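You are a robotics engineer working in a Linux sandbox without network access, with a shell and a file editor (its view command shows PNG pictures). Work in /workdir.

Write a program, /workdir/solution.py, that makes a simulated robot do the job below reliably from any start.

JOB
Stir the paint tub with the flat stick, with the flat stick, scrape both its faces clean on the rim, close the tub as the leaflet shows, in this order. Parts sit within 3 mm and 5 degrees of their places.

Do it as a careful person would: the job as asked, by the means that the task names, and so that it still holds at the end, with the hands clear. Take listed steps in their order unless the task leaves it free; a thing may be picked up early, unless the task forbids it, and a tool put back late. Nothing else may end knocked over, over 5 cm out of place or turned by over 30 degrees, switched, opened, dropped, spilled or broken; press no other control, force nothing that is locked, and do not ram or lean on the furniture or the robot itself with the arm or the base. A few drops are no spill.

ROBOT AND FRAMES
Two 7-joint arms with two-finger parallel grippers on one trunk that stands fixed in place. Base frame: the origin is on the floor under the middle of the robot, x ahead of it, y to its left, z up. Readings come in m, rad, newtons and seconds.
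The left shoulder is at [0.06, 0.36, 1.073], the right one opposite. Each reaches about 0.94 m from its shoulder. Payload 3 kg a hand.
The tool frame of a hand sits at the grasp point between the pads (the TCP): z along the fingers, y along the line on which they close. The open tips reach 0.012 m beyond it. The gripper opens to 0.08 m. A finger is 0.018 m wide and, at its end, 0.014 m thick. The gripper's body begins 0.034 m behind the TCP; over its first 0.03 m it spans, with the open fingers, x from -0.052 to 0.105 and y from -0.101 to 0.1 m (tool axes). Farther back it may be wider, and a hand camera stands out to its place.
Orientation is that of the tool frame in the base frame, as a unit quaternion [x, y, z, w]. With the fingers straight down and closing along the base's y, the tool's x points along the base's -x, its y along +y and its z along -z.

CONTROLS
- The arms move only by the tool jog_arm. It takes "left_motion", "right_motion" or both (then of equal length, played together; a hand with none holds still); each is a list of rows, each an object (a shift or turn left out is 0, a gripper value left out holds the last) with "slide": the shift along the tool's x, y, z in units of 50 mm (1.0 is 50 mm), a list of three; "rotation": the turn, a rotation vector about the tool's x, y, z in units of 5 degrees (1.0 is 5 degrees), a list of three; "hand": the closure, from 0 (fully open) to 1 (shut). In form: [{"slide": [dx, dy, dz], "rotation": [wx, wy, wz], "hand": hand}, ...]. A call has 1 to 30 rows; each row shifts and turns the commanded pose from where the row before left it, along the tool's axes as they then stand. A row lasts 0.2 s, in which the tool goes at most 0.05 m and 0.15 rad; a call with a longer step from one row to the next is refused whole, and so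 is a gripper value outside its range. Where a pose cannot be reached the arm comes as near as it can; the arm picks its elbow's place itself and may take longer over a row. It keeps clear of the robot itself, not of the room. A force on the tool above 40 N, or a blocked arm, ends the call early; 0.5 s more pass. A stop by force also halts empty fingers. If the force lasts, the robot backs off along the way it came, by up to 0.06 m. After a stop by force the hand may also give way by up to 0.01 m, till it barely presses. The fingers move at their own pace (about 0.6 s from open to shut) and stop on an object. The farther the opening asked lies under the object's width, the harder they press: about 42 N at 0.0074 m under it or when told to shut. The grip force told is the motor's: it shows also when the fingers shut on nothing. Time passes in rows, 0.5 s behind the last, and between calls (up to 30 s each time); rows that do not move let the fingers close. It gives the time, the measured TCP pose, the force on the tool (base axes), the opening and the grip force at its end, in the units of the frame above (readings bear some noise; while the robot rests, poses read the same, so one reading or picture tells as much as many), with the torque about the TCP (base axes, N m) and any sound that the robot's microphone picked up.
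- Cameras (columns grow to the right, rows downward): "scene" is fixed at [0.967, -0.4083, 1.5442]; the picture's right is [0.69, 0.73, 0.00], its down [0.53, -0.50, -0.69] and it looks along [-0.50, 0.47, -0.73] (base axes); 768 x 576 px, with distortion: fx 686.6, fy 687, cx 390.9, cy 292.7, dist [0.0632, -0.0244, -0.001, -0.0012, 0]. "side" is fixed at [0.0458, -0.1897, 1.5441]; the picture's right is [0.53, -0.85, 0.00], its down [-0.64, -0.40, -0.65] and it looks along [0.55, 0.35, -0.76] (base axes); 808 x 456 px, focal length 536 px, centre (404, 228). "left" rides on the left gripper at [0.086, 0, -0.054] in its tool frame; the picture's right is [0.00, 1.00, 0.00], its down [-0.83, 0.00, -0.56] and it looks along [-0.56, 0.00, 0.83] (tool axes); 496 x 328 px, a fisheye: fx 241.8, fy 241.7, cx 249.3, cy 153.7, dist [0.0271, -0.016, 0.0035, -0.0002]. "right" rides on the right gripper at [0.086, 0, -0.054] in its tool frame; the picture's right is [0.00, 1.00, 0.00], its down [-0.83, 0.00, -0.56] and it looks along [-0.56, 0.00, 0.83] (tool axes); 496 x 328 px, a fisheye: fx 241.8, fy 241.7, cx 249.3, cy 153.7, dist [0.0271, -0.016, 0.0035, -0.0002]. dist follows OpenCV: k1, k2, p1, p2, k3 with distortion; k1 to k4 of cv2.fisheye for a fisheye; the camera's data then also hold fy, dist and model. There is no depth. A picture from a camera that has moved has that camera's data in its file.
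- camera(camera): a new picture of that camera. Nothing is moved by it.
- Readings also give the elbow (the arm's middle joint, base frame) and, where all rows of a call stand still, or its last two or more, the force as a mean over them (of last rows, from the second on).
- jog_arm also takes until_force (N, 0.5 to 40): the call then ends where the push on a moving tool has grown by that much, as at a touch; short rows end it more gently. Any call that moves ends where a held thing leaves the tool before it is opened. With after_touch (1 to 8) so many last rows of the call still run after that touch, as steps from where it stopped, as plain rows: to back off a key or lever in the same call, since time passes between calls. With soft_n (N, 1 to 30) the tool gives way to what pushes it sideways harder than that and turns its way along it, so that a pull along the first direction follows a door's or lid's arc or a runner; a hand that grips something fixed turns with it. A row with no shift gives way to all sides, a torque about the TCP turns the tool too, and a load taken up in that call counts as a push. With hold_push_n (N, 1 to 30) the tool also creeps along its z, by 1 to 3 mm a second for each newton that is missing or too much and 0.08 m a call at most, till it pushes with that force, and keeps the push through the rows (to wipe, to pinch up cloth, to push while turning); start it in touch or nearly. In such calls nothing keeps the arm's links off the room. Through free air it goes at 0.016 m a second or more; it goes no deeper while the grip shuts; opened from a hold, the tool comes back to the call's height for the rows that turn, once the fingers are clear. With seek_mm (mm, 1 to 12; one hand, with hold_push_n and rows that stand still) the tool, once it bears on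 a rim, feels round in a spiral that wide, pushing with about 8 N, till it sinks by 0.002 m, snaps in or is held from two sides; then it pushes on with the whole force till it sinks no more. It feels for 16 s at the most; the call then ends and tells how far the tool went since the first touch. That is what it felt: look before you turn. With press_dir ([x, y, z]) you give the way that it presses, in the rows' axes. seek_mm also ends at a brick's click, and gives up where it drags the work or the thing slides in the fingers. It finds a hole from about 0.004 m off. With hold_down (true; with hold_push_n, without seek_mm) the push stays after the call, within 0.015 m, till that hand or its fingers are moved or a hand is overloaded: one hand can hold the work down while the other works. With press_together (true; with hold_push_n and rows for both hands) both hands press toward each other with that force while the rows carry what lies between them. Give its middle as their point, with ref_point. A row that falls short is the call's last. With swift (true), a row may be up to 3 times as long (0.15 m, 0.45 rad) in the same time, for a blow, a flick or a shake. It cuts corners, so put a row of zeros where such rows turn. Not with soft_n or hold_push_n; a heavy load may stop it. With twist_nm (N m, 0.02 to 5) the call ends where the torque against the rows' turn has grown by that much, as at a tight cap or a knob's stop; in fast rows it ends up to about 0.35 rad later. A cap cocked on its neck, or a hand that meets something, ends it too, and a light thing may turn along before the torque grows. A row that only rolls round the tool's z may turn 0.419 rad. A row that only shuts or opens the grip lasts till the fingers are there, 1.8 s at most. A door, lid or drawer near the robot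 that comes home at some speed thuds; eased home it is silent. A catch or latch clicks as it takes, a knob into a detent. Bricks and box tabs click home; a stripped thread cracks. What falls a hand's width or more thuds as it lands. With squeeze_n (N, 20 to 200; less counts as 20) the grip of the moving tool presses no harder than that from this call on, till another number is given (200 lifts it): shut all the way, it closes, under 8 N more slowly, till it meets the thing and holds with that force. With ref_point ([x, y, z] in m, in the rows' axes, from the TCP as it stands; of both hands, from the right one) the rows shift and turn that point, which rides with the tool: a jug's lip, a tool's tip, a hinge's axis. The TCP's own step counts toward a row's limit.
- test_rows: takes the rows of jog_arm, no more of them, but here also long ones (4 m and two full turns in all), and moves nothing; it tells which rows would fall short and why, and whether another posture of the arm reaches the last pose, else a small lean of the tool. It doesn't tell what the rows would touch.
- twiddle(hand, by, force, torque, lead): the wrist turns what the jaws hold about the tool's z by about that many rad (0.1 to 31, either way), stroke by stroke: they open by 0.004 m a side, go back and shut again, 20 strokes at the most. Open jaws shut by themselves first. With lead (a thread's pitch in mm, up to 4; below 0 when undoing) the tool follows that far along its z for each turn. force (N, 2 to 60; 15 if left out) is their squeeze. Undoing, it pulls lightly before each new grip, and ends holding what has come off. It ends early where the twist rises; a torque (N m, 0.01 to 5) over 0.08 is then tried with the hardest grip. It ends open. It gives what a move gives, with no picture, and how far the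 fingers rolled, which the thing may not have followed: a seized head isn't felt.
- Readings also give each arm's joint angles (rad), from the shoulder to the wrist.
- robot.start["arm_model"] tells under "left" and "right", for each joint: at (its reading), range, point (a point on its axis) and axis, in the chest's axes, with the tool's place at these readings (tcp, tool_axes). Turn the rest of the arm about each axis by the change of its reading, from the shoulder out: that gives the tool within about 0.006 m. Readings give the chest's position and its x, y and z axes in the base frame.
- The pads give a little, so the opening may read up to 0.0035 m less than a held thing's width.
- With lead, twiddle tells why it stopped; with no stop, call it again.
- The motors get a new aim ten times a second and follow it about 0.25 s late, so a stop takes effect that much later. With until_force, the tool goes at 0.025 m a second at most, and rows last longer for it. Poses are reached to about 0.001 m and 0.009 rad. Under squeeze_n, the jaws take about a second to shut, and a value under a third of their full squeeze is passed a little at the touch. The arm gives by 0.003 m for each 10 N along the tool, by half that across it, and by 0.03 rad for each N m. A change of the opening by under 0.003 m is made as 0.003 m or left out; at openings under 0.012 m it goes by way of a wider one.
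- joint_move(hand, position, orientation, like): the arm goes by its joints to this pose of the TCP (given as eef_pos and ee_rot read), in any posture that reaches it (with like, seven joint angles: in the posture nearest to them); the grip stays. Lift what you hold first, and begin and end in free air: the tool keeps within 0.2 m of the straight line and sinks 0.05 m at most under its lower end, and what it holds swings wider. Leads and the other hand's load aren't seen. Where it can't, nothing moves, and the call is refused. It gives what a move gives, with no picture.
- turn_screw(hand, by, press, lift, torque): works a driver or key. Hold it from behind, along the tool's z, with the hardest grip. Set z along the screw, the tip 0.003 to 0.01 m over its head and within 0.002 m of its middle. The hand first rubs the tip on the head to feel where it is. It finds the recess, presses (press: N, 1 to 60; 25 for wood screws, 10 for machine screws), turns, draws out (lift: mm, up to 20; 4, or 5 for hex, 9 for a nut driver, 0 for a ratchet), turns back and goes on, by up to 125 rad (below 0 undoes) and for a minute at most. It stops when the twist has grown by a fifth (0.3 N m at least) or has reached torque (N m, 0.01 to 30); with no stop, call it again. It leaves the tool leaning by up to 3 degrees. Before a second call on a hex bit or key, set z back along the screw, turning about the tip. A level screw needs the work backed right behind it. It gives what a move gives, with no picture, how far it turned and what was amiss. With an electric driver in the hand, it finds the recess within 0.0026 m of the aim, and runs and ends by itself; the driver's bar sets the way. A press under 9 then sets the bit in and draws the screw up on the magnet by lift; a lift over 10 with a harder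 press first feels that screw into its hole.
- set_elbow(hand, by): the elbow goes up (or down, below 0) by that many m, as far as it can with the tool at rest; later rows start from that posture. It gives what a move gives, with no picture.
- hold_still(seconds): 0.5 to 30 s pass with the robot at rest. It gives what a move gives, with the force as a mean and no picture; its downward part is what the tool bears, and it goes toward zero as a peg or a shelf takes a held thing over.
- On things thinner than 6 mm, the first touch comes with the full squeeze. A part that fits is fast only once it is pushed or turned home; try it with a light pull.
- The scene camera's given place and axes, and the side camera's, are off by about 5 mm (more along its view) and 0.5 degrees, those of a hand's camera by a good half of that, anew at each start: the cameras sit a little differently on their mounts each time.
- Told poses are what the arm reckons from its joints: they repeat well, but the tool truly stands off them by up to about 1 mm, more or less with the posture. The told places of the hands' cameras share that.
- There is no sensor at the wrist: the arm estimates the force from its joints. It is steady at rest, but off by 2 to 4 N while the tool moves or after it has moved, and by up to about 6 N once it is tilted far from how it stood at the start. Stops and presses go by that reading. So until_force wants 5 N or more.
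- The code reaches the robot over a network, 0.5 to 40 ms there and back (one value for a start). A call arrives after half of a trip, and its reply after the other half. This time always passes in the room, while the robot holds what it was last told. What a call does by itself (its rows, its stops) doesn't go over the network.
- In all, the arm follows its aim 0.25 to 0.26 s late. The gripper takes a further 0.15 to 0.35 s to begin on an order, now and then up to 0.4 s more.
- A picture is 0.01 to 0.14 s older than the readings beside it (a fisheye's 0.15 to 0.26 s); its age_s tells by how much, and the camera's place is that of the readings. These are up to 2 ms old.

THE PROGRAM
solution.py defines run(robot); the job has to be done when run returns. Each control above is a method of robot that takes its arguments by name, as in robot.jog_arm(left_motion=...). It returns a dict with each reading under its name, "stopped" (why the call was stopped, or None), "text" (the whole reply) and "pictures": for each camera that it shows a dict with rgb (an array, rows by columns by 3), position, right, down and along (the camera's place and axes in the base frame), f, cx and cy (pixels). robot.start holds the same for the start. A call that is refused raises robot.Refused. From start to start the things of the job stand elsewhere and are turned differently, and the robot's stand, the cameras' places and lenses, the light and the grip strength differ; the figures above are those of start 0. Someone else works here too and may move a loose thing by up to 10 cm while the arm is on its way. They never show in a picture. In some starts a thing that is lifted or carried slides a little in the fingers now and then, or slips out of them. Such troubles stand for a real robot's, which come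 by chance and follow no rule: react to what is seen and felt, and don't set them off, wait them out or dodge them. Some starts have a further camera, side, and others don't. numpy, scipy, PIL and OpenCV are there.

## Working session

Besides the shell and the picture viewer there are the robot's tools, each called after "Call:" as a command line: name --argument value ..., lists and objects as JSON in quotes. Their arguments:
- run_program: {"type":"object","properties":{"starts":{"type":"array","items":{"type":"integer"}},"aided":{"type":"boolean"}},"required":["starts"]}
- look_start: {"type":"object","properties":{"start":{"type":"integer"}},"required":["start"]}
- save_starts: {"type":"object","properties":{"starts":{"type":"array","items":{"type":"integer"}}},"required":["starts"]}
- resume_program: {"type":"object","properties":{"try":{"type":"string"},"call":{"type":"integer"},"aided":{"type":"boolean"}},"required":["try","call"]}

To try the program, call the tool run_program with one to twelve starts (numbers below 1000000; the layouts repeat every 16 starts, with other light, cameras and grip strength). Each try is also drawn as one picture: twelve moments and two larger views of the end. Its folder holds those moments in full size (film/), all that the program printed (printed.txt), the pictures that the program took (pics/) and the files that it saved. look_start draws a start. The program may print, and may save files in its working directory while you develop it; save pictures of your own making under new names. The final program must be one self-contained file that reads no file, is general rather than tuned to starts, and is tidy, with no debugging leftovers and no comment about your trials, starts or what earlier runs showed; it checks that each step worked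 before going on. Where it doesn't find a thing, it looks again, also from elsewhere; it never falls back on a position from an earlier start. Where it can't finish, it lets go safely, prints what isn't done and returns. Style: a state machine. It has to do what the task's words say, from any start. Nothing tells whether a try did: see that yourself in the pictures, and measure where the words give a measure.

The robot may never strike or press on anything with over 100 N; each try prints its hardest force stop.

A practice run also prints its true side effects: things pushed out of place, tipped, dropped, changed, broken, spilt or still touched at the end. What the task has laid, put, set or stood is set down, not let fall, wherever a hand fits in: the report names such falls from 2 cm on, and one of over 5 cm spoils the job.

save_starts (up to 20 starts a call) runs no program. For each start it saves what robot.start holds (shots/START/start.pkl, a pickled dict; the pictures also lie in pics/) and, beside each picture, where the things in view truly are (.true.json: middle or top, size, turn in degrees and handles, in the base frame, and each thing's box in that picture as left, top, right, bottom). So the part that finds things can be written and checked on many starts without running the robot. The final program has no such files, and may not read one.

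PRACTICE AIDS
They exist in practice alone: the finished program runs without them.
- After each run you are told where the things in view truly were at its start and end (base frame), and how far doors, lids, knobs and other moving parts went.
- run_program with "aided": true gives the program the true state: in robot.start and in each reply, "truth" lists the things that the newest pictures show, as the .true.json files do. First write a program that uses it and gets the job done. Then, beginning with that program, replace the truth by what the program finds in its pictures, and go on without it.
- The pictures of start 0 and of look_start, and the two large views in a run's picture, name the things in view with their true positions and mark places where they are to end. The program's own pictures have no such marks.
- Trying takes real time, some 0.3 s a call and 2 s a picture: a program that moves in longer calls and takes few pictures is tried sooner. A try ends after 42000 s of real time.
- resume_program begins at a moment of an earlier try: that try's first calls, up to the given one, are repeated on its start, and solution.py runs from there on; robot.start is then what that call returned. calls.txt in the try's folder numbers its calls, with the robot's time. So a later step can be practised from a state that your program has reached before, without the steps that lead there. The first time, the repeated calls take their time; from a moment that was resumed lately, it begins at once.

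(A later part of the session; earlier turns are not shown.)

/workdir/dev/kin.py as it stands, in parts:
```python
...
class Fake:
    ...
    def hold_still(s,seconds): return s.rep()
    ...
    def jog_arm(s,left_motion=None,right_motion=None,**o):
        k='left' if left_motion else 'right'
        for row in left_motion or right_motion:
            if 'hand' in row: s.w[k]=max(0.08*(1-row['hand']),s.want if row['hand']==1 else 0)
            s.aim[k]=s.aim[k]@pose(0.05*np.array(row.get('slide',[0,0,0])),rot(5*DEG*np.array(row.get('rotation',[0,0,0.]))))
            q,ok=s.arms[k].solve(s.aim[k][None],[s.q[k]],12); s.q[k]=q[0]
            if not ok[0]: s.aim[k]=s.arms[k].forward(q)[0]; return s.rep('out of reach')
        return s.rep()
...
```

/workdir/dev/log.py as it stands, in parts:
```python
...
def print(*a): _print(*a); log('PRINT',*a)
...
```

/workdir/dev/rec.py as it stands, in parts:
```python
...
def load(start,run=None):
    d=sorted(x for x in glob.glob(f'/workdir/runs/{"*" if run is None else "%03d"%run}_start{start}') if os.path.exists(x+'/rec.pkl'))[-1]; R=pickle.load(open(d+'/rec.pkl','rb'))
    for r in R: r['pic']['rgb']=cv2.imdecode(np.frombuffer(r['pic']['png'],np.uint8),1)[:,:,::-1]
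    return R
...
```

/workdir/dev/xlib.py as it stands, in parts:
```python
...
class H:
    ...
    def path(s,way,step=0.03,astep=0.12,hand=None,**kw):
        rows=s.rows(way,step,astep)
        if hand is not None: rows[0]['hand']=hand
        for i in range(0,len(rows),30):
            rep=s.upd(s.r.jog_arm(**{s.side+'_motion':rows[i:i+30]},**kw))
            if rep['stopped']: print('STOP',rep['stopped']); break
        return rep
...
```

View /workdir/runs/041_start124/film.png

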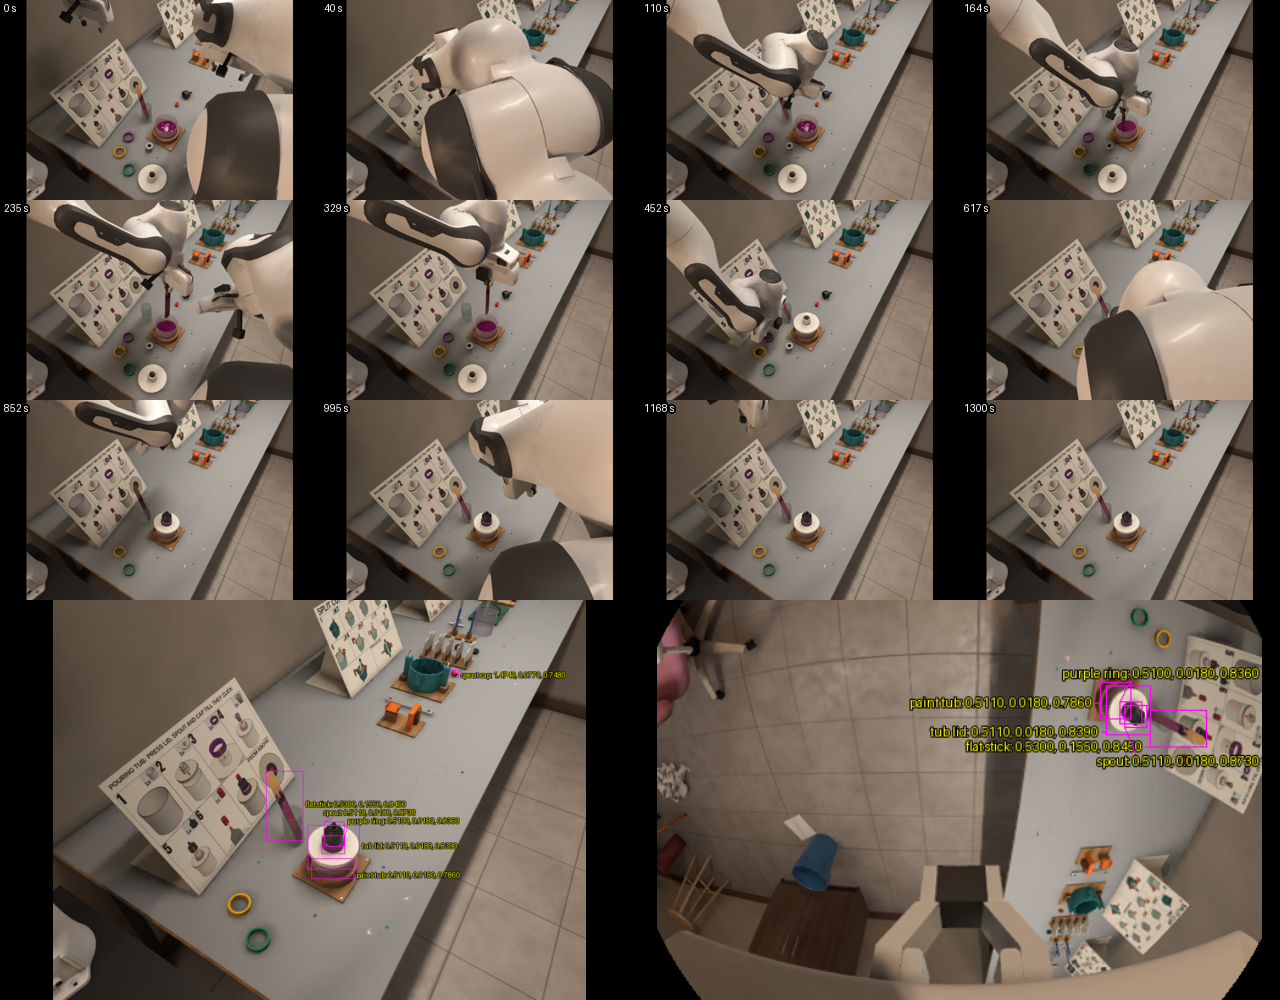

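```bash
cd /workdir && cat src/50_hand.py
```

```text
# ---------------------------------------------------------------- moving a hand

OPEN, FINGERTIP = 0.08, 0.012


class Hand:
    """One arm with its gripper and camera."""

    def __init__(self, robot, side, world, readings):
        self.robot, self.side, self.world, self.readings = robot, side, world, readings
        self.arm = Arm(robot.start["arm_model"][side], np.array(robot.start["chest position"]))
        self.aim = self.pose
        self.mount = inv(self.pose) @ camera_pose(robot.start["pictures"][side])
        self.camera_error = pose()
        self.other = None
        self.rest = self.arm.solve(frame([0.4, 0.38 * np.sign(self.arm.shoulder[1]), 1.38], -Z, Y)[None],
                                   [[0, -0.4, 0, 1.7, 0, 1.8, 0]])[0][0]
        self.load = None
        self.in_hand = None
        self.grip = 0.0
        self.opening = OPEN
        self.clicked = False
        self.unmet = []  # Tool poses of grasps that were begun and have not come off.
        self.random = np.random.default_rng(0)

    def read(self, name):
        return np.array(self.readings[f"{self.side}_{name}"], float)

    @property
    def pose(self):
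        return pose(self.read("eef_pos"), Rotation.from_quat(self.read("ee_rot")).as_matrix())

    @property
    def joints(self):
        return self.read("joint angles")

    @property
    def width(self):
        return float(self.read("width"))

    @property
    def held(self):
        return self.pose @ self.in_hand

    @property
    def parked(self):
        return apart(self.pose, self.arm.forward(self.rest)[0])[0] < 0.02

    @property
    def station(self):
        """The posture that the other arm has to reckon with: an empty hand is parked while that one works."""
        return self.joints if self.load else self.rest

    def call(self, control, **arguments):
        try:
            reply = getattr(self.robot, control)(**arguments)
        except self.robot.Refused as refusal:
            raise OutOfReach(f"the robot refused a move: {refusal}") from refusal
        self.readings.update(reply)
        self.clicked |= "heard: snap" in reply["text"]
        return reply

    # -- clearance

    def body(self, q):
        """Balls of the whole arm in these postures, with what the hand holds."""
        local = [HAND_BALLS, finger_balls(self.opening)]
        if self.load:
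            local.append(place_balls(self.in_hand, cover(self.load)))
        return np.concatenate([self.arm.arm_balls(q), place_balls(self.arm.forward(q), np.vstack(local))], 1)

    def gap_to_robot(self, spheres, posture):
        """Distance from the other arm in that posture and from the mast between the two."""
        arm = self.other.arm
        hand = apply(arm.forward(posture)[0], -0.07 * Z[None])[0]
        other = np.vstack([arm.arm_balls(posture)[0], place_balls(arm.forward(posture)[0], HAND_BALLS[-4:]),
                           [*hand, 0.115], [*arm.shoulder, 0.12]])
        d = np.linalg.norm(spheres[..., None, :3] - other[:, :3], axis=-1) - other[:, 3]
        mast = np.hypot(spheres[..., 0], spheres[..., 1]) - 0.08
        return (np.minimum(d.min(-1), mast) - spheres[..., 3]).min(-1)

    def follow(self, ways, start=None):
        """For each way (a row of poses): the best posture to begin in, and the room (m) that it leaves."""
        seeds = [self.arm.seeds(way[0]) if start is None else [start] for way in ways]
        owner = np.repeat(np.arange(len(ways)), [len(s) for s in seeds])
        q, ok = self.arm.solve(ways[owner, 0], np.vstack(seeds))
        first, room = q, np.where(ok, 1.0, -1.0)
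        for k in range(ways.shape[1]):
            live = np.flatnonzero(room > 0)
            if not len(live):
                break
            q = q.copy()
            q[live], ok = self.arm.solve(ways[owner[live], k], q[live], 12)
            links = self.arm.arm_balls(q[live])
            wrist = place_balls(ways[owner[live], k], HAND_BALLS[-4:])
            room[live] = np.minimum.reduce([
                room[live], np.where(ok, 1, -1), 0.1 * self.arm.slack(q[live]), self.world.gap(links) - 0.01,
                self.gap_to_robot(np.concatenate([links, wrist], 1), self.other.station) - 0.03])
        ease = np.minimum(room, 0.035) - 0.004 * np.abs(first[:, 2]) - 0.001 * np.abs(first[:, 6] - self.joints[6])
        best = [max(np.flatnonzero(owner == i), key=lambda j: ease[j] - (room[j] <= 0)) for i in range(len(ways))]
        return first[best], room[best]

    def rate(self, ways, opening, touching=(), start=None, bias=0.0):
        """A cost for each way, infinite where it cannot be taken, and the posture to begin it in."""
        body = place_balls(ways, HAND_BALLS)
        fingers = place_balls(ways, finger_balls(np.reshape(opening, (-1, 1))))
        gap = np.minimum(self.world.gap_to_things(body), self.world.gap_to_things(fingers, touching)).min(1)
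        gap = np.minimum(gap, 2 * self.world.gap_to_table(body).min(1))
        rough = 3 * np.maximum(1 - gap / 0.018, 0) ** 2 + bias
        for T in self.unmet:
            rough += 3 * (np.abs(ways - T) < [0.3, 0.3, 0.3, 0.02]).all((2, 3)).any(1)
        free = np.flatnonzero((gap > 0.003) & (self.world.gap_to_table(fingers).min(1) > 0))
        free = free[np.argsort(rough[free])[:1200]]
        cost, q = np.full(len(ways), np.inf), np.zeros((len(ways), 7))
        if len(free):
            q[free], room = self.follow(ways[free], start)
            strain = 3 * np.maximum(1 - room / 0.03, 0) ** 2 + 0.02 * np.abs(q[free, 6] - self.joints[6])
            cost[free] = np.where(room > 0.002, rough[free] + strain, np.inf)
        return cost, q

    # -- moves

    def jog(self, rows, **options):
        return self.call("jog_arm", **{f"{self.side}_motion": rows}, **options)

    def send(self, way, step, turn=0.12, **options):
        """Commands straight moves through these poses. Gives the last reply."""
        poses = divide([self.aim, *way], step, turn)
        for i in range(0, len(poses), 30):
            chunk = [self.aim] + poses[i:i + 30]
            steps = [inv(A) @ B for A, B in zip(chunk, chunk[1:])]
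            reply = self.jog([{"slide": (D[:3, 3] / 0.05).tolist(),
                               "rotation": (rotvec(D[:3, :3]) / (5 * DEG)).tolist()} for D in steps], **options)
            if reply["stopped"] or "out of reach" in reply["text"]:
                self.aim = min(divide(chunk, 0.0002, 0.002), key=lambda T: np.dot(apart(T, self.pose), [1, 0.1]))
                if apart(self.aim, self.pose)[0] > 0.003:
                    self.aim = self.pose
                break
            self.aim = chunk[-1]
        return reply

    def glide(self, *way, step=0.025, turn=0.12):
        """Straight moves through free air. Raises Trouble where the arm is stopped or falls short."""
        for _ in range(2):
            reply = self.send(way, step, turn)
            if reply["stopped"]:
                raise Trouble(f"the {self.side} hand was stopped: {reply['stopped']}")
            distance, turned = apart(self.pose, way[-1])
            if distance < 0.004 and turned < 0.04:
                return
            self.aim, way = self.pose, way[-1:]
        raise Trouble(f"the {self.side} hand fell short by {distance:.3f} m")

    def feel(self, goal, force, step=0.004):
        """A slow straight move that ends at a touch. Tells whether there was one."""
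        reply = self.send([goal], step, until_force=force)
        if self.load and not self.holds():
            raise Trouble(f"the {self.load} has left the {self.side} hand")
        return bool(reply["stopped"])

    def holds(self):
        return self.load is not None and self.width > max(self.grip - 0.004, 0.0008)

    def settle(self, goal, within=0.0006):
        """Trims the aim until the hand really stands at the goal."""
        for _ in range(3):
            error = goal[:3, 3] - self.pose[:3, 3]
            if norm(error) < within:
                return
            self.send([shifted(self.aim, 0.7 * error)], 0.01)

    def jaws(self, opening, **options):
        self.opening = opening
        return self.jog([{"hand": float(1 - opening / OPEN)}], **options)

    def route_room(self, routes):
        """The clearance that routes (each a row of postures) have to spare; less will do at tight ends."""
        s = np.linspace(0, 1, 13)[:, None]
        q = (routes[:, :-1, None] * (1 - s) + routes[:, 1:, None] * s).reshape(-1, 7)
        spheres, tool = self.body(q), self.arm.forward(q)[:, :3, 3]
        gap = np.minimum.reduce([self.world.gap(spheres, skip=(self.load,)),
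                                 self.gap_to_robot(spheres[:, spheres[0, :, 3] > 0.03], self.other.joints) - 0.02,
                                 np.linalg.norm(tool[:, :2] - self.arm.shoulder[:2], axis=1) - 0.18])
        gap = gap.reshape(len(routes), -1)
        needed = np.clip(np.minimum(gap[:, :1], gap[:, -1:]) - 0.004, 0.002, 0.03)
        leaving = gap[:, :1] - 0.004 + 0.1 * np.linalg.norm(tool - tool[0], axis=1).reshape(gap.shape)
        return (gap - np.minimum(needed, leaving)).min(1)

    def way_up(self, q):
        """The shift, for each metre of rise, with which the hand in this posture keeps clearest of things."""
        ways = Z + np.vstack([0 * X, *(lean * heading(np.arange(8) * 45 * DEG) for lean in (0.2, 0.4))])
        rises = np.pad(ways, ((0, 0), (0, 1)))[:, None, None] * np.arange(0.02, 0.15, 0.02)[:, None, None]
        gap = np.minimum(self.world.gap_to_things(self.body(q) + rises, skip=(self.load,)), 0.015)
        return ways[np.argmax(gap.min(1) + gap.mean(1) - 0.015 * np.linalg.norm(ways - Z, axis=1))]

    def route_to(self, end):
        """Postures that lead through free air to the posture end, or None."""
        ends = np.array([self.joints, end])
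        if self.route_room(ends[None])[0] >= 0:
            return ends
        lifts = np.array([[0.0, 0.04, 0.08, 0.14, 0.2, 0.28]]).T
        raised = [self.arm.solve(np.array([shifted(T, d) for d in lifts * self.way_up(q)]), np.tile(q, (6, 1)))[0]
                  for T, q in zip(self.arm.forward(ends), ends)]
        pairs = np.array(list(itertools.product(*raised)))
        middles = pairs.mean(1)
        straight = self.arm.solve(np.array([between(*self.arm.forward(pair), 0.5) for pair in pairs]), middles)[0]
        strays = (straight + self.random.normal(0, spread, straight.shape) for spread in np.linspace(0.1, 0.5, 12))
        for vias in (middles, straight, *strays):
            routes = np.array([[ends[0], a, via, b, end] for (a, b), via in zip(pairs, vias)])
            routes[:, 2] = np.clip(routes[:, 2], self.arm.low + 0.05, self.arm.high - 0.05)
            routes = routes[self.route_room(routes) >= 0]
            if len(routes):
                route = routes[np.linalg.norm(np.diff(routes, axis=1), axis=2).sum(1).argmin()]
                route = np.delete(route, 2, 0) if vias is middles else route
                return route[np.r_[True, np.abs(np.diff(route, axis=0)).max(1) > 1e-3]]
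        return None

    def travel(self, goal, q, route=None):
        """Through free air to the goal, arriving in the posture q."""
        route = self.route_to(q) if route is None else route
        if route is None:
            raise Trouble(f"no clear way for the {self.side} arm")
        for a, b in zip(route, route[1:]):
            n = math.ceil(max(np.abs(b - a)[:6].max() / 0.9, abs(b[6] - a[6]) / 2.5, 0.01))
            for k in range(1, n + 1):
                via = a + (b - a) * k / n
                self.move_joints(goal if np.allclose(via, q) else self.arm.forward(via)[0], via)

    def move_joints(self, T, q):
        """Goes by the joints to the pose T in the posture q or, where that is refused, glides along the same way."""
        try:
            reply = self.call("joint_move", hand=self.side, position=T[:3, 3].tolist(),
                              orientation=Rotation.from_matrix(T[:3, :3]).as_quat().tolist(), like=q.tolist())
        except OutOfReach:
            self.glide(*self.arm.forward(np.linspace(self.joints, q, 6)[1:-1]), T)
            return
        self.aim = self.pose if reply["stopped"] else T
        if reply["stopped"]:
            raise Trouble(f"the {self.side} arm was stopped: {reply['stopped']}")

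    def go(self, goals, bias=0.0):
        """Through free air to the easiest of the goals. Tells whether any could be reached."""
        self.other.park()
        cost, q = self.rate(goals[:, None], self.opening, bias=bias)
        cost += 0.05 * np.abs(q - self.joints).sum(1)
        for best in np.argsort(cost)[:min(np.isfinite(cost).sum(), 4)]:
            route = self.route_to(q[best])
            if route is not None:
                self.travel(goals[best], q[best], route)
                return True
        return False

    def park(self):
        if not self.load and not self.parked:
            self.travel(self.arm.forward(self.rest)[0], self.rest)

    def look(self):
        """A picture by this hand's camera. Pictures lag behind the readings, so the arm comes to rest first."""
        self.call("hold_still", seconds=0.5)
        return View(self.robot.camera(camera=self.side)["pictures"][self.side], self)
```

```bash
cd /workdir && cat src/70_plan.py
```

```text
# ---------------------------------------------------------------- choosing grasps and ways

# grip: height over the part's foot of the grasp for fitting it; waist: that of the grasp for shifting it on the table;
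# width: across the grasp; support: what it goes onto; seat: height of its foot over the tub's floor once fitted;
# entry: how far over the seat it can first touch; skew: how far the jaws may stand askew to fetch it, lying,
# out of a tight spot. In the order of the leaflet.
Part = namedtuple("Part", "grip waist width support seat entry clicks skew")
PARTS = {
    "lid": Part(0.027, 0.027, 0.035, "tub", 0.072, 0.009, True, 0.0),
    "ring": Part(0.0132, 0.0132, 0.048, "lid", 0.0825, 0.031, False, 0.0),
    "sieve": Part(0.034, 0.019, 0.03, "lid", 0.091, 0.023, False, 20 * DEG),
    "spout": Part(0.016, 0.014, 0.041, "lid", 0.101, 0.013, True, 31 * DEG),
    "cap": Part(0.018, 0.0105, 0.017, "spout", 0.137, 0.016, True, 90 * DEG),
}
JAW_ROOM = 0.014
BACK = pose([0, 0, -0.05])
LIFT = 0.07 * Z
STICK_GRIP, STICK_LAST_GRIP, STICK_OPENING = 0.172, 0.196, 0.036
STIR_RADIUS, STIR_CLEARANCE = 0.026, 0.01
SCRAPE_LEAN, SCRAPE_RADIUS, LONG_STROKE, SHORT_STROKE = 42 * DEG, 0.049, 0.09, 0.052
RAKE_CLEARANCE, RAKE_LIFT = 0.004, 0.11 * Z
SWINGS = np.arange(-320, 321, 20) * DEG

# grasp: the tool in the thing's frame; aside: how far to the side the hand begins its way in and ends its way out.
Take = namedtuple("Take", "cost hand grasp opening posture aside")


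def part_of(name):
    return PARTS[kind_of(name)]


def square_grasp(name, lean):
    """The tool, in the part's frame, when it holds the part by its sides at this lean from its axis."""
    return frame(part_of(name).grip * Z, -Z, Y) @ spin(np.multiply.outer(lean, Y))


def rate_grasps(hand, name, places, G, opening, bias, aside=0.0):
    """A Take for each pair of a place of the part and a tool pose, which is raised till the fingers clear the table."""
    opening, aside = np.broadcast_to(opening, len(G)), np.broadcast_to(aside, (len(G), 3))
    rise = np.maximum(0.002 - hand.world.gap_to_table(place_balls(G, finger_balls(opening))), 0)
    up = Z - G[:, :3, 1] * G[:, 2:3, 1]
    G = shifted(G, up * (rise / np.maximum(up[:, 2], 0.1))[:, None])
    local = inv(places) @ G
    palm = place_balls(local, HAND_BALLS)
    fits = (distance_to(name, pose(), palm[..., :3]) - palm[..., 3]).min(1) > 0.004
    from_above = (G[:, 2, 2] < -0.5) & (np.abs(G[:, 2, 1]) < 0.45)
    sound = np.flatnonzero(fits & from_above & (rise < 0.009 + 0.005 * np.abs(G[:, 2, 0])))
    bias = bias + 4 * np.abs(G[:, 2, 1])
    cost, q = np.full(len(G), np.inf), np.zeros((len(G), 7))
    if len(sound):
        ways = np.stack([shifted(G @ BACK, aside), G, shifted(G, LIFT + aside)], 1)[sound]
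        touching = hand.world.stack if places[..., 2, 3].min() > TABLE + TUB_HEIGHT / 2 else ()
        cost[sound], q[sound] = hand.rate(ways, opening[sound], touching, bias=bias[sound])
    return [Take(c, hand, *rest) for c, *rest in zip(cost, local, opening, q, aside)]


def cheapest(takes):
    return min((take for take in takes if take and np.isfinite(take.cost)), key=lambda take: take.cost, default=None)


def turned(P, step):
    """The pose P turned all round the vertical through its origin."""
    return np.array([pose(P[:3, 3], rot(Z * a * DEG) @ P[:3, :3]) for a in range(0, 360, step)])


def seat_of(world, name):
    part = part_of(name)
    return pose([*world.things[part.support][:2, 3], world.things["tub"][2, 3] + part.seat])


def plan_placing(hand, name, places, in_hand, touching=()):
    """For each place: the cost and the posture for bringing the held part there and leaving it."""
    T = places @ inv(in_hand)
    ways = np.stack([shifted(T, LIFT), shifted(T, 0.002 * Z), T @ BACK], 1)
    return hand.rate(ways, part_of(name).width + JAW_ROOM, touching)


def plan_fitting(hand, name, in_hand):
    """Cost, pose of the part and posture for bringing the held part to its seat."""
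    places = turned(seat_of(hand.world, name), 15)
    cost, q = plan_placing(hand, name, places, in_hand, hand.world.stack)
    best = cost.argmin()
    return cost[best], places[best], q[best]


def plan_direct(hands, name, places):
    """For each place of the part: the best grasp from which it can be fitted, or None."""
    tilt = angle(places[0][:3, 2], Z)
    leans = [a for a in np.arange(-90, 91, 10) * DEG if abs(abs(a) - tilt) < 61 * DEG]
    options = [[] for _ in places]
    for hand in hands:
        after = {a: plan_fitting(hand, name, inv(square_grasp(name, a)))[0] + 0.8 * a ** 2 for a in leans}
        grid = [(i, a, turn) for i in range(len(places)) for a in leans if np.isfinite(after[a])
                for turn in np.arange(0, 360, 15) * DEG]
        if grid:
            index, lean, turn = map(np.array, zip(*grid))
            G = places[index] @ spin(np.outer(turn, Z)) @ square_grasp(name, lean)
            bias = np.array([after[a] for a in lean])
            for i, take in zip(index, rate_grasps(hand, name, places[index], G, part_of(name).width + JAW_ROOM, bias)):
                options[i].append(take)
    return [cheapest(found) for found in options]


def loose_takes(hands, name, P, stray=0):
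    """Grasps, square or askew, that are good enough to carry the part to another place on the table.

    They come from a grid or, with stray=1, from anywhere between its points and with ways in and out that lean.
    """
    part = part_of(name)
    yaw, roll, lean, along = (a.ravel() for a in np.meshgrid(
        np.arange(0, 360, 10) * DEG, np.arange(-24, 25, 8) * DEG, np.arange(-50, 51, 10) * DEG, [-0.004, 0, 0.004]))
    chance = stray * hands[0].random.uniform(-1, 1, (len(yaw), 5))
    yaw, lean, aside = yaw + 5 * DEG * chance[:, 0], lean + 5 * DEG * chance[:, 1], 0.02 * (X + Y) * chance[:, 2:]
    R = (rot(np.outer(yaw + yaw_of(P), Z)) @ frame(0 * Z, -Z, Y)[:3, :3]
         @ rot(np.outer(roll, X)) @ rot(np.outer(lean, Y)))
    skew = np.arcsin(np.minimum(np.abs(R[:, :, 1] @ P[:3, 2]), 1))
    keep = skew <= part.skew + 1e-3
    G = pose(P[:3, 3] + np.outer(part.waist + along, P[:3, 2]), R)[keep]
    opening = part.width + JAW_ROOM + 0.006 * np.sin(skew[keep]) + 0.004 * np.sin(2 * skew[keep])
    bias = 1.5 * np.sin(2 * skew[keep]) + 0.4 * lean[keep] ** 2 + 40 * np.abs(along[keep])
    takes = [take for hand in hands for take in rate_grasps(hand, name, P, G, opening, bias, aside[keep])]
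    return sorted((take for take in takes if np.isfinite(take.cost)), key=lambda take: take.cost)


def free_spots(world, count=6, spacing=0.07):
    """Roomy places on the table; whatever lies between two things that stood on it is on it too."""
    spots = np.unique(np.round([a + s * (b - a) for a, b in itertools.combinations(world.footholds, 2)
                                for s in np.linspace(0, 1, 7)], 2), axis=0)
    room = np.minimum(world.gap_to_things(np.array([[[x, y, TABLE + 0.03, 0.0]] for x, y in spots])), 0.1)
    chosen = []
    for k in np.argsort(0.25 * np.maximum(spots[:, 0] - 0.6, 0) - room):
        if room[k] > 0.04 and len(chosen) < count and all(norm(spots[k] - spot) > spacing for spot in chosen):
            chosen.append(spots[k])
    return chosen


def handy_places(world, hands, name, P):
    """Places on the table from which the part, now lying as at P, can be taken and fitted; with their costs."""
    tilt, height = RESTS[kind_of(name)][0] if P[2, 2] < 0.9 else (0.0, 0.0)
    places = [Q for x, y in free_spots(world) for Q in turned(pose([x, y, TABLE + height], rot(Y * tilt)), 30)]
    takes = plan_direct(hands, name, np.array(places)) if places else []
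    return sorted([(take.cost, Q) for take, Q in zip(takes, places) if take], key=lambda item: item[0])[:30]


def plan_laying(hand, name, in_hand, handy):
    """Cost, pose of the part and posture for laying the held part down at one of the handy places."""
    if not handy:
        return np.inf, None, None
    x, y, _ = inv(in_hand)[:3, 2]
    rolls = pose(), spin(-Z * math.atan2(y, x))  # The second brings the hand on top of a lying part.
    after, places = map(np.array, zip(*((cost, place @ roll) for cost, place in handy for roll in rolls)))
    cost, q = plan_placing(hand, name, places, in_hand)
    best = (cost + after).argmin()
    return cost[best] + after[best], places[best], q[best]


def plan_take(world, hands, name, P):
    """The best grasp of a part or None, and handy places for it if it has to be laid down and taken anew."""
    direct = plan_direct(hands, name, P[None])[0]
    if direct and direct.cost < 3:
        return direct, None
    handy, staged = handy_places(world, hands, name, P), None
    for stray in (0, 1, 1, 1, 1):
        for take in loose_takes(hands, name, P, stray)[:60]:
            if staged is None or take.cost + 2 < staged.cost:
                laying = plan_laying(take.hand, name, inv(take.grasp), handy)[0]
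                staged = cheapest([staged, take._replace(cost=take.cost + laying + 1.5)])
        best = cheapest([direct, staged])
        if best:
            return best, (handy if best is staged else None)
    return None, None


def upright(point, yaw):
    return pose(point, rot(Z * yaw))


def out_of_vessel(world, S):
    """Poses of the stick from where it leans at S up the middle of its vessel and clear of the rim."""
    vessel = min(VESSELS, key=lambda name: norm((world.things[name] - S)[:2, 3]))
    floor = world.things[vessel][:3, 3]
    raised = upright([*floor[:2], S[2, 3] + 0.02], yaw_of(S))
    return [S, shifted(between(S, raised, 0.15), 0.002 * Z), raised, upright([*floor[:2], TABLE + 0.118], yaw_of(S))]


def into_glass(world, home, yaw):
    """Poses of the stick at this yaw from over the glass to leaning in it, as nearly as may be like it did at home."""
    turn = yaw - yaw_of(home)
    flips = round(turn / math.pi) * math.pi
    return out_of_vessel(world, upright(world.things["glass"][:3, 3], turn - flips) @ home @ spin(Z * flips))[::-1]


def over_tub(world, yaw, height=0.112):
    return upright(world.things["tub"][:3, 3] + height * Z, yaw)


def swing(A, B, yaws):
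    """Upright poses from A to B while the stick turns from the first yaw to the second."""
    return [upright(A[:3, 3] + s * (B[:3, 3] - A[:3, 3]), yaws[0] + s * (yaws[1] - yaws[0]))
            for s in np.linspace(0, 1, 9)[1:]]


def stir_circle(world, yaw, count):
    middle = over_tub(world, yaw, STIR_CLEARANCE)
    return [shifted(middle, STIR_RADIUS * heading(2 * math.pi * k / count)) for k in range(count)]


def stroke(world, yaw, face, length):
    """Poses of the stick for one scrape: into the tub, near the rim, against it, drawn up past its tip, and away."""
    R = rot(Z * yaw) @ rot(-X * face * SCRAPE_LEAN)
    outward = face * heading(yaw + math.pi / 2)
    rim = world.things["tub"][:3, 3] + TUB_HEIGHT * Z

    def on_rim(radius, above_tip):
        return pose(rim + radius * outward - above_tip * R[:, 2], R)

    return [on_rim(0.012, 0.01), on_rim(SCRAPE_RADIUS - 0.011, length), on_rim(SCRAPE_RADIUS, length),
            on_rim(SCRAPE_RADIUS, -0.006), shifted(on_rim(0.02, -0.006), 0.015 * Z)]


def stick_work(world, face):
    """The chief poses, for each yaw of the stick, of stirring (face 0) or of scraping a face (1, -1)."""
    return lambda yaw: [over_tub(world, yaw),
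                        *(stroke(world, yaw, face, LONG_STROKE)[1:4] if face else stir_circle(world, yaw, 4))]


def plan_swing(hand, in_hand, lead, posture, work, turns=SWINGS):
    """The cost of the easiest of these turns of the stick between the poses in lead and the work, and its yaw then."""
    start = yaw_of(lead[-1])
    ways = np.array([[*lead[1:], *swing(lead[-1], work(yaw)[0], (start, yaw)), *work(yaw)[1:]]
                     for yaw in start + turns])
    cost = hand.rate(ways @ inv(in_hand), 0.002, start=posture)[0] + 0.1 * np.abs(turns)
    return cost.min(), start + turns[cost.argmin()]


def plan_stick_grasp(world, hands, S, home):
    """The best grasp of the stick's top by its faces, with all the work that follows in mind; or None."""
    lead, best = out_of_vessel(world, S), None
    works = [stick_work(world, face) for face in (1, -1, 0)] + [functools.partial(into_glass, world, home)]
    for lean in np.array([0, 15, 30, 45, 60]) * DEG:
        local = np.array([frame(STICK_GRIP * Z, -Z, side * Y) @ spin(Y * way) for side in (1, -1)
                          for way in {lean, -lean}])
        ways = np.array([[S @ g @ BACK, *(np.array(lead) @ g)] for g in local])
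        for hand in hands:
            for cost, q, g in zip(*hand.rate(ways, STICK_OPENING), local):
                for work in works:
                    if np.isfinite(cost):
                        cost += plan_swing(hand, inv(g), lead, q, work)[0] / 2
                best = cheapest([best, Take(cost + 0.8 * lean ** 2, hand, g, STICK_OPENING, q, 0 * X)])
        if best and best.cost < 0.6 + 0.8 * (lean + 15 * DEG) ** 2:
            break
    return best


def plan_stick(world, hands, S, home):
    """A grasp of the stick at S, and its pose once gripped: if need be, the closing jaws twist it a little."""
    for twist in (0, 20, -20, 35, -35):
        gripped = S @ spin(Z * twist * DEG)
        take = plan_stick_grasp(world, hands, gripped, home)
        if take:
            return take, gripped
    raise OutOfReach("no hand can work the stick from where it stands")


def plan_raking(world, hand, name, P):
    """Poses of the held stick, and the posture to begin in, for pushing the part at P to a roomy place."""
    part, under, ways, bias = place_balls(P, cover(name)), np.r_[middle_of(name, P)[:2], TABLE + RAKE_CLEARANCE], [], []
    for spot, lean in itertools.product(free_spots(world, 200, 0.015), np.array([0, 15, 30]) * DEG):
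        push = np.r_[spot - under[:2], 0]
        first = upright(under, math.atan2(-push[0], push[1])) @ spin(-X * lean)
        behind = (part[:, 3] - (part[:, :3] - under) @ first[:3, 1]).max() / math.cos(lean) + 0.008
        first = shifted(first, -behind * unit(push))
        both = np.vstack([part, place_balls(first, cover("stick"))])
        gaps = world.gap_to_things(both + np.linspace(0, np.r_[push, 0], 20)[:, None])
        if 0.03 < norm(push) < 0.25 and gaps.min() > 0:
            way = np.array([shifted(first, d) for d in (RAKE_LIFT, 0, push, 0.9 * push + RAKE_LIFT)])
            cramped = 50 * max(0.07 - gaps[-1], 0) + 80 * max(0.02 - gaps.min(), 0) + 15 * max(spot[0] - 0.7, 0)
            ways += [way, way @ spin(Z * math.pi)]
            bias += 2 * [cramped + 5 * norm(push) + lean]
    if ways:
        cost, q = hand.rate(np.array(ways) @ inv(hand.in_hand), 0.002, bias=np.array(bias))
        if np.isfinite(cost.min()):
            return ways[cost.argmin()], q[cost.argmin()]
    raise OutOfReach(f"neither a hand nor the stick can get at the {name}")
```

```bash
cd /workdir && python - <<'E'
import glob,json,os
d='runs/041_start124'
calls=[l.split() for l in open(d+'/calls.txt')]
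last=max(int(c[0]) for c in calls if c[-1]=='jog_arm')
print('jogs',[int(c[0]) for c in calls if c[-1]=='jog_arm' and int(c[0])>400])
for c in calls[425:470]: print(' '.join(c),end='; ')
print()
for p in sorted(glob.glob(d+'/pics/*.json')):
    n=int(os.path.basename(p)[:3])
    if 430<n<545 and 'true' not in p:
        j=json.load(open(p)); print(os.path.basename(p),[round(v,3) for v in j['position']],[round(v,2) for v in j['along']], {k:v for k,v in j.items() if 'time' in k})
E
cat dev/mk.sh; ls dev; cat src/40_world.py
```

```text
jogs [401, 402, 403, 411, 414, 415, 416, 417, 418, 419, 420, 421, 422, 423, 443, 448, 451, 452, 453]
426 672.7 s hold_still; 427 672.7 s camera; 428 674.3 s joint_move; 429 675.3 s hold_still; 430 675.3 s camera; 431 676.9 s joint_move; 432 678.0 s hold_still; 433 678.0 s camera; 434 680.1 s joint_move; 435 681.1 s hold_still; 436 681.2 s camera; 437 683.7 s joint_move; 438 686.1 s joint_move; 439 687.1 s hold_still; 440 687.1 s camera; 441 691.0 s joint_move; 442 692.9 s joint_move; 443 694.0 s jog_arm; 444 696.1 s joint_move; 445 698.0 s joint_move; 446 699.1 s hold_still; 447 699.1 s camera; 448 700.9 s jog_arm; 449 701.9 s hold_still; 450 702.0 s camera; 451 703.7 s jog_arm; 452 704.9 s jog_arm; 453 706.4 s jog_arm; 454 707.4 s hold_still; 455 707.5 s camera; 456 708.8 s joint_move; 457 709.8 s joint_move; 458 712.1 s joint_move; 459 713.7 s joint_move; 460 714.7 s hold_still; 461 714.7 s camera; 462 717.3 s joint_move; 463 718.3 s hold_still; 464 718.4 s camera; 465 719.9 s joint_move; 466 720.9 s hold_still; 467 721.0 s camera; 468 723.7 s joint_move; 469 726.1 s joint_move; 470 728.4 s joint_move; 
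432_right.json [0.448, 0.006, 0.881] [-0.55, -0.32, -0.77] {}
439_left.json [0.363, -0.046, 0.894] [0.06, 0.09, -0.99] {}
442_left.json [0.371, -0.032, 0.875] [0.06, 0.09, -0.99] {}
447_left.json [0.379, -0.019, 0.926] [0.05, 0.09, -0.99] {}
453_left.json [0.603, 0.043, 0.903] [-0.96, -0.26, -0.1] {}
456_left.json [0.603, 0.043, 0.851] [-0.96, -0.26, -0.1] {}
470_left.json [0.38, 0.13, 1.179] [0.11, -0.07, -0.99] {}
473_left.json [0.56, 0.13, 1.18] [0.05, -0.07, -1.0] {}
476_left.json [0.74, 0.13, 1.179] [0.07, -0.07, -1.0] {}
479_left.json [0.787, 0.089, 0.868] [-0.62, -0.17, -0.77] {}
484_left.json [0.594, 0.036, 0.869] [0.62, 0.17, -0.77] {}
491_right.json [0.601, 0.037, 0.858] [0.54, 0.15, -0.83] {}
494_right.json [0.601, 0.036, 0.833] [0.54, 0.15, -0.83] {}
499_right.json [0.6, 0.036, 0.878] [0.54, 0.15, -0.83] {}
505_right.json [0.381, -0.12, 1.18] [0.11, 0.22, -0.97] {}
508_right.json [0.56, -0.12, 1.18] [0.04, 0.22, -0.97] {}
511_right.json [0.74, -0.12, 1.181] [0.07, 0.22, -0.97] {}
518_left.json [0.38, 0.131, 1.18] [0.11, -0.07, -0.99] {}
521_left.json [0.56, 0.131, 1.18] [0.04, -0.07, -1.0] {}
524_left.json [0.739, 0.131, 1.18] [0.07, -0.07, -1.0] {}
527_left.json [0.31, 0.05, 1.18] [0.12, -0.07, -0.99] {}
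530_left.json [0.49, 0.05, 1.18] [0.04, -0.07, -1.0] {}
533_left.json [0.669, 0.051, 1.179] [0.07, -0.07, -1.0] {}
538_right.json [0.31, -0.2, 1.18] [0.11, 0.22, -0.97] {}
541_right.json [0.49, -0.201, 1.18] [0.05, 0.23, -0.97] {}
544_right.json [0.669, -0.2, 1.181] [0.07, 0.22, -0.97] {}
#!/bin/bash
cd /workdir; (cat src/*.py; sed -n '1,/^def absorb/p' dev/aid.py | head -n -1; cat dev/log.py "$@") > solution.py; python -c "import ast;ast.parse(open('/workdir/solution.py').read())"
a.py
aid.py
cal.py
common.py
drop.py
dropstick.py
ed.py
faces.py
faces040.png
g.sh
hard.py
hard.txt
k3.py
k4.py
kin.py
last.sh
layouts.pkl
lg.sh
log.py
mc.py
mk.sh
mka.sh
mont.py
nopress.py
ov.py
parts.py
pl.py
prof.py
quick.py
rake.py
rec.py
rp.py
sieve_sets.pkl
sight_aided.py
t1.py
t2.py
t3.py
t4.py
tip.py
v.py
wall.py
x1.py
x10.py
x2.py
x3.py
x4.py
x5.py
x6.py
x7.py
x8.py
x9.py
xlib.py
# ---------------------------------------------------------------- the room

# The room is not looked at beyond the table, so the arms keep within SIDE_LIMIT, and out of the corner beside and
# behind each shoulder where things hang on a wall (x up to, |y| from, z from and to).
SIDE_LIMIT = 0.58
WALL_HOOKS = (0.25, 0.488, 1.25, 1.335)


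class World:
    """Where things were last seen, how far balls stay from them, and what they hide."""

    def __init__(self):
        self.things = {}
        self.stack = ["tub"]
        self.footholds = []
        self.level = TABLE + LEAFLET_RISE  # Nothing goes lower until the tall things have been found.

    @contextlib.contextmanager
    def supposing(self, name, T):
        """For a while the thing is at T or, with None, nowhere."""
        before = self.things.pop(name, None)
        if T is not None:
            self.things[name] = T
        try:
            yield
        finally:
            self.things.pop(name, None)
            if before is not None:
                self.things[name] = before

    def put(self, name, T):
        """Notes where a thing is. The tub and what has been fitted to it go together."""
        if name in self.stack and name in self.things:
            shift = (T - self.things[name])[:3, 3]
            self.things.update({part: shifted(self.things[part], shift) for part in self.stack})
        self.things[name] = T

    def stick_stands_in(self, vessel):
        """Whether the stick was last seen standing in a vessel at this pose."""
        S = self.things.get("stick")
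        return S is not None and norm((S - vessel)[:2, 3]) < 0.025 and S[2, 2] > 0.9

    def gap_to_things(self, spheres, skip=()):
        gap = SIDE_LIMIT - np.abs(spheres[..., 1])
        for name, T in self.things.items():
            if name not in skip:
                gap = np.minimum(gap, distance_to(name, T, spheres[..., :3]))
        return (gap - spheres[..., 3]).min(-1)

    def has_room(self, name, poses):
        """Whether a thing could be at these poses without lying inside another."""
        return self.gap_to_things(place_balls(poses, cover(name)), skip=(name,)) > -0.007

    def gap_to_table(self, spheres):
        return (spheres[..., 2] - spheres[..., 3] - self.level).min(-1)

    @staticmethod
    def gap_to_hooks(spheres):
        x, y, z, radius = np.moveaxis(spheres, -1, 0)
        front, side, low, high = WALL_HOOKS
        outside = np.maximum([x - front, side - np.abs(y), low - z, z - high], 0)
        return (np.linalg.norm(outside, axis=0) - radius).min(-1)

    def gap(self, spheres, skip=()):
        """The least of all gaps. That to the hooks counts for more, as their corner holds a margin already."""
        return np.minimum.reduce([self.gap_to_things(spheres, skip), self.gap_to_table(spheres),
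                                  4 * self.gap_to_hooks(spheres)])

    def in_sight(self, view, points, name, margin=0.0015):
        """Whether the view shows these points of the named thing; the glass hides nothing."""
        seen = view.shows(points)
        live = np.nonzero(seen)
        hidden = np.zeros(len(live[0]), bool)
        for other, T in {**self.things, **view.loads}.items():
            if other not in (name, "glass"):
                hidden |= hides(other, T, points[live], view.eye, margin)
        seen[live] = ~hidden
        return seen
```

```bash
cd /workdir && grep -l "left the tool\|has left the" runs/*/printed.txt | while read f; do echo "$f: $(grep -h 'left the tool\|has left the' $f | cut -c1-150 | head -3 | tr '\n' '|') END: $(tail -1 $f | cut -c1-80)"; done | tail -30
```

```text
runs/012_start9/printed.txt: <run_path>.Trouble: the right hand was stopped: stopped in row 3 (right hand): the held thing left the tool; the commanded pose is now the measured on| END: <run_path>.Trouble: the right hand was stopped: stopped in row 3 (right hand): t
runs/016_start19/printed.txt: the stick has left the left hand| END: Not done: put the stick back, fit the lid, fit the ring, fit the sieve, fit the 
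runs/020_start51/printed.txt: Trying again: the right hand was stopped: stopped in row 5 (right hand): the held thing left the tool; the commanded pose is now the measured one.| END: Not done: fit the spout, fit the cap
runs/027_start67/printed.txt: Trying again: the left hand was stopped: stopped in row 5 (left hand): the held thing left the tool; the commanded pose is now the measured one.| END: The paint is stirred, the stick is scraped and the tub is closed.
runs/028_start74/printed.txt: Trying again: the left hand was stopped: stopped in row 5 (left hand): the held thing left the tool; the commanded pose is now the measured one.|Trying again: the left hand was stopped: stopped in row 5 (left hand): the held thing left the tool; the commanded pose is now the measured one.| END: The paint is stirred, the stick is scraped and the tub is closed.
runs/033_start33/printed.txt: Trying again: the lid has left the left hand.|Trying again: the purple ring has left the right hand.|Trying again: the sieve has left the right hand.| END: The paint is stirred, the stick is scraped and the tub is closed.
runs/033_start34/printed.txt: Trying again: the lid has left the right hand.|Trying again: the purple ring has left the right hand.|Trying again: the sieve has left the left hand.| END: The paint is stirred, the stick is scraped and the tub is closed.
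runs/033_start36/printed.txt: Trying again: the lid has left the right hand.|Trying again: the purple ring has left the left hand.|Trying again: the sieve has left the right hand.| END: The paint is stirred, the stick is scraped and the tub is closed.
runs/033_start38/printed.txt: Trying again: the lid has left the right hand.|Trying again: the purple ring has left the left hand.|Trying again: the sieve has left the right hand.| END: Not done: fit the cap
runs/033_start41/printed.txt: Trying again: the lid has left the left hand.|Trying again: the purple ring has left the left hand.|Trying again: the sieve has left the right hand.| END: The paint is stirred, the stick is scraped and the tub is closed.
runs/033_start44/printed.txt: Trying again: the lid has left the right hand.|Trying again: the purple ring has left the right hand.|Trying again: the sieve has left the left hand.| END: The paint is stirred, the stick is scraped and the tub is closed.
runs/039_start101/printed.txt: Trying again: the right hand was stopped: stopped in row 5 (right hand): the held thing left the tool; the commanded pose is now the measured one.| END: The paint is stirred, the stick is scraped and the tub is closed.
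runs/039_start93/printed.txt: Trying again: the right hand was stopped: stopped in row 5 (right hand): the held thing left the tool; the commanded pose is now the measured one.| END: The paint is stirred, the stick is scraped and the tub is closed.
runs/041_start119/printed.txt: Trying again: the left hand was stopped: stopped in row 5 (left hand): the held thing left the tool; the commanded pose is now the measured one.| END: The paint is stirred, the stick is scraped and the tub is closed.
runs/041_start121/printed.txt: Trying again: the left arm was stopped: stopped (left hand): the held thing left the tool; the commanded pose is now the measured one.| END: The paint is stirred, the stick is scraped and the tub is closed.
runs/041_start124/printed.txt: Trying again: the right arm was stopped: stopped (right hand): the held thing left the tool; the commanded pose is now the measured one.| END: Not done: fit the cap
runs/041_start127/printed.txt: Trying again: the left hand was stopped: stopped in row 5 (left hand): the held thing left the tool; the commanded pose is now the measured one.|Trying again: the left hand was stopped: stopped in row 5 (left hand): the held thing left the tool; the commanded pose is now the measured one.| END: The paint is stirred, the stick is scraped and the tub is closed.
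```

```bash
cd /workdir && cp solution.py bak/solution_run041.py && cp -r src bak/src_run041 && cat > solution.py <<'E'
def run(robot):
    s = robot.start
    print({k: s.get(k) for k in ("time_s", "right_eef_pos", "right_ee_rot", "right_width", "stopped")})
    for _ in range(10):
        r = robot.camera(camera="side")
        r = robot.hold_still(seconds=0.5)
        print(r["time_s"], [l for l in r["text"].splitlines() if "heard" in l])
E
ls runs/041_start124/pics | head -8
```

```text
000_left.json
000_left.png
000_right.json
000_right.png
000_scene.json
000_scene.png
000_side.json
000_side.png
```

Call:
resume_program --try "041_start124" --call 456 --aided true

```text
start 124: the program ran to its end; ended at 720 s after 20 calls; force stops 0; side effects: tub tip is still touched; picture: runs/042_start124/film.png
truly, at the start (base frame, m): flat stick middle [0.531, 0.155, 0.849], turned -89.0 degrees; paint tub middle [0.51, 0.018, 0.786], turned 0.0 degrees; purple ring middle [0.402, 0.15, 0.746], turned 20.0 degrees; sieve middle [0.405, 0.037, 0.755], turned -106.0 degrees; tub lid middle [0.305, -0.044, 0.76], turned -1.0 degrees; spout middle [0.78, 0.045, 0.76], turned -32.0 degrees; spout cap middle [0.69, 0.062, 0.748], turned -165.0 degrees; leaflet middle [0.496, 0.338, 0.873], turned 6.0 degrees; drip glass middle [0.531, 0.138, 0.79], turned 1.0 degrees
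truly, at the end (base frame, m): flat stick middle [0.53, 0.155, 0.845], turned -86.0 degrees; paint tub middle [0.511, 0.018, 0.786], turned 0.0 degrees; purple ring middle [0.51, 0.018, 0.836], turned 7.0 degrees; sieve middle [0.511, 0.018, 0.852], turned -63.0 degrees; tub lid middle [0.511, 0.018, 0.839], turned -21.0 degrees; spout middle [0.511, 0.018, 0.873], turned 7.0 degrees; spout cap middle [0.691, 0.061, 0.96], turned 89.0 degrees; drip glass middle [0.531, 0.138, 0.79], turned 1.0 degrees; leaflet middle [0.496, 0.338, 0.873], turned 6.0 degrees; yellow ring middle [0.325, 0.133, 0.746], turned 0.0 degrees; cup handle middle [1.1, 0.081, 0.782], turned 0.0 degrees
{'time_s': 708.8, 'right_eef_pos': [0.6849, 0.0591, 0.9656], 'right_ee_rot': [-0.133, 0.991, 0.003, 0.001], 'right_width': 0.0162, 'stopped': None}
709.9 []
710.9 []
712.0 []
713.1 []
714.2 []
715.2 []
716.3 []
717.4 []
718.5 []
719.6 []
```

```bash
cd /workdir && cp solution.py dev/probe.py && cat src/*.py > solution.py && cmp solution.py bak/solution_run041.py
```

```text
(no output)
```

```bash
cd /workdir && cat > dev/fall.py <<'E'
import numpy as np
from scipy.spatial.transform import Rotation
def run(robot):
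    s = robot.start
    R = Rotation.from_quat(s["right_ee_rot"]).as_matrix()
    if LOWER:
        robot.jog_arm(right_motion=[{"slide": (R.T @ [0, 0, -LOWER / 6] / 0.05).tolist()}] * 6)
    if TILT:
        robot.jog_arm(right_motion=[{"rotation": [0, TILT / 5 / 15, 0]}] * 15)
    r = robot.jog_arm(right_motion=[{"hand": 0.5}])
    print(r["right_eef_pos"], r["right_ee_rot"])
    for _ in range(5):
        r = robot.camera(camera="side")
        print(r.get("time_s"), [(t.get("middle")) for t in r["truth"] if t.get("name") == "spout cap"])
        robot.hold_still(seconds=1)
E
(echo "TILT=25; LOWER=0"; cat dev/fall.py) > solution.py
```

```text
(no output)
```

Call:
resume_program --try "041_start124" --call 456 --aided true

```text
start 124: the program ran to its end; ended at 721 s after 12 calls; force stops 0; side effects: none; picture: runs/043_start124/film.png
truly, at the start (base frame, m): flat stick middle [0.531, 0.155, 0.849], turned -89.0 degrees; paint tub middle [0.51, 0.018, 0.786], turned 0.0 degrees; purple ring middle [0.402, 0.15, 0.746], turned 20.0 degrees; sieve middle [0.405, 0.037, 0.755], turned -106.0 degrees; tub lid middle [0.305, -0.044, 0.76], turned -1.0 degrees; spout middle [0.78, 0.045, 0.76], turned -32.0 degrees; spout cap middle [0.69, 0.062, 0.748], turned -165.0 degrees; leaflet middle [0.496, 0.338, 0.873], turned 6.0 degrees; drip glass middle [0.531, 0.138, 0.79], turned 1.0 degrees
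truly, at the end (base frame, m): flat stick middle [0.53, 0.155, 0.845], turned -86.0 degrees; paint tub middle [0.511, 0.018, 0.786], turned 0.0 degrees; purple ring middle [0.51, 0.018, 0.836], turned 7.0 degrees; tub lid middle [0.511, 0.018, 0.839], turned -21.0 degrees; spout middle [0.511, 0.018, 0.873], turned 7.0 degrees; spout cap middle [0.639, 0.108, 0.748], turned -34.0 degrees; drip glass middle [0.531, 0.138, 0.79], turned 1.0 degrees; leaflet middle [0.496, 0.338, 0.873], turned 6.0 degrees; yellow ring middle [0.325, 0.133, 0.746], turned 0.0 degrees; green ring middle [0.285, 0.053, 0.746], turned 0.0 degrees
[0.6789, 0.0558, 0.964] [-0.131, 0.983, -0.015, -0.128]
None [None]
None [None]
None [None]
None [None]
None [None]
```

```bash
cd /workdir && sed -i '/for _ in range(5)/,$d' dev/fall.py && echo '    robot.hold_still(seconds=8)' >> dev/fall.py && (echo "TILT=-45; LOWER=0"; cat dev/fall.py) > solution.py
```

```text
(no output)
```

Call:
resume_program --try "041_start124" --call 456 --aided true

```text
start 124: the program ran to its end; ended at 722 s after 3 calls; force stops 0; side effects: none; picture: runs/044_start124/film.png
truly, at the start (base frame, m): flat stick middle [0.531, 0.155, 0.849], turned -89.0 degrees; paint tub middle [0.51, 0.018, 0.786], turned 0.0 degrees; purple ring middle [0.402, 0.15, 0.746], turned 20.0 degrees; sieve middle [0.405, 0.037, 0.755], turned -106.0 degrees; tub lid middle [0.305, -0.044, 0.76], turned -1.0 degrees; spout middle [0.78, 0.045, 0.76], turned -32.0 degrees; spout cap middle [0.69, 0.062, 0.748], turned -165.0 degrees; leaflet middle [0.496, 0.338, 0.873], turned 6.0 degrees; drip glass middle [0.531, 0.138, 0.79], turned 1.0 degrees
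truly, at the end (base frame, m): flat stick middle [0.53, 0.155, 0.845], turned -86.0 degrees; paint tub middle [0.511, 0.018, 0.786], turned 0.0 degrees; purple ring middle [0.51, 0.018, 0.836], turned 7.0 degrees; tub lid middle [0.511, 0.018, 0.839], turned -21.0 degrees; spout middle [0.511, 0.018, 0.873], turned 7.0 degrees; spout cap middle [0.788, 0.139, 0.748], turned -28.0 degrees; drip glass middle [0.531, 0.138, 0.79], turned 1.0 degrees; leaflet middle [0.496, 0.338, 0.873], turned 6.0 degrees; yellow ring middle [0.325, 0.133, 0.746], turned 0.0 degrees; cup handle middle [1.1, 0.081, 0.782], turned 0.0 degrees
[0.6845, 0.0601, 0.9654] [-0.123, 0.914, 0.053, 0.383]
```

```bash
cd /workdir && (echo "TILT=-20; LOWER=0"; cat dev/fall.py) > solution.py
```

```text
(no output)
```

Call:
resume_program --try "041_start124" --call 456 --aided true

```text
start 124: the program ran to its end; ended at 722 s after 3 calls; force stops 0; side effects: none; picture: runs/045_start124/film.png
truly, at the start (base frame, m): flat stick middle [0.531, 0.155, 0.849], turned -89.0 degrees; paint tub middle [0.51, 0.018, 0.786], turned 0.0 degrees; purple ring middle [0.402, 0.15, 0.746], turned 20.0 degrees; sieve middle [0.405, 0.037, 0.755], turned -106.0 degrees; tub lid middle [0.305, -0.044, 0.76], turned -1.0 degrees; spout middle [0.78, 0.045, 0.76], turned -32.0 degrees; spout cap middle [0.69, 0.062, 0.748], turned -165.0 degrees; leaflet middle [0.496, 0.338, 0.873], turned 6.0 degrees; drip glass middle [0.531, 0.138, 0.79], turned 1.0 degrees
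truly, at the end (base frame, m): flat stick middle [0.53, 0.155, 0.845], turned -86.0 degrees; paint tub middle [0.511, 0.018, 0.786], turned 0.0 degrees; purple ring middle [0.51, 0.018, 0.836], turned 7.0 degrees; tub lid middle [0.511, 0.018, 0.839], turned -21.0 degrees; spout middle [0.511, 0.018, 0.873], turned 7.0 degrees; spout cap middle [0.85, 0.126, 0.748], turned -5.0 degrees; drip glass middle [0.531, 0.138, 0.79], turned 1.0 degrees; leaflet middle [0.496, 0.338, 0.873], turned 6.0 degrees; yellow ring middle [0.325, 0.133, 0.746], turned 0.0 degrees; cup handle middle [1.1, 0.081, 0.782], turned 0.0 degrees
[0.6845, 0.0593, 0.9653] [-0.131, 0.976, 0.027, 0.172]
```

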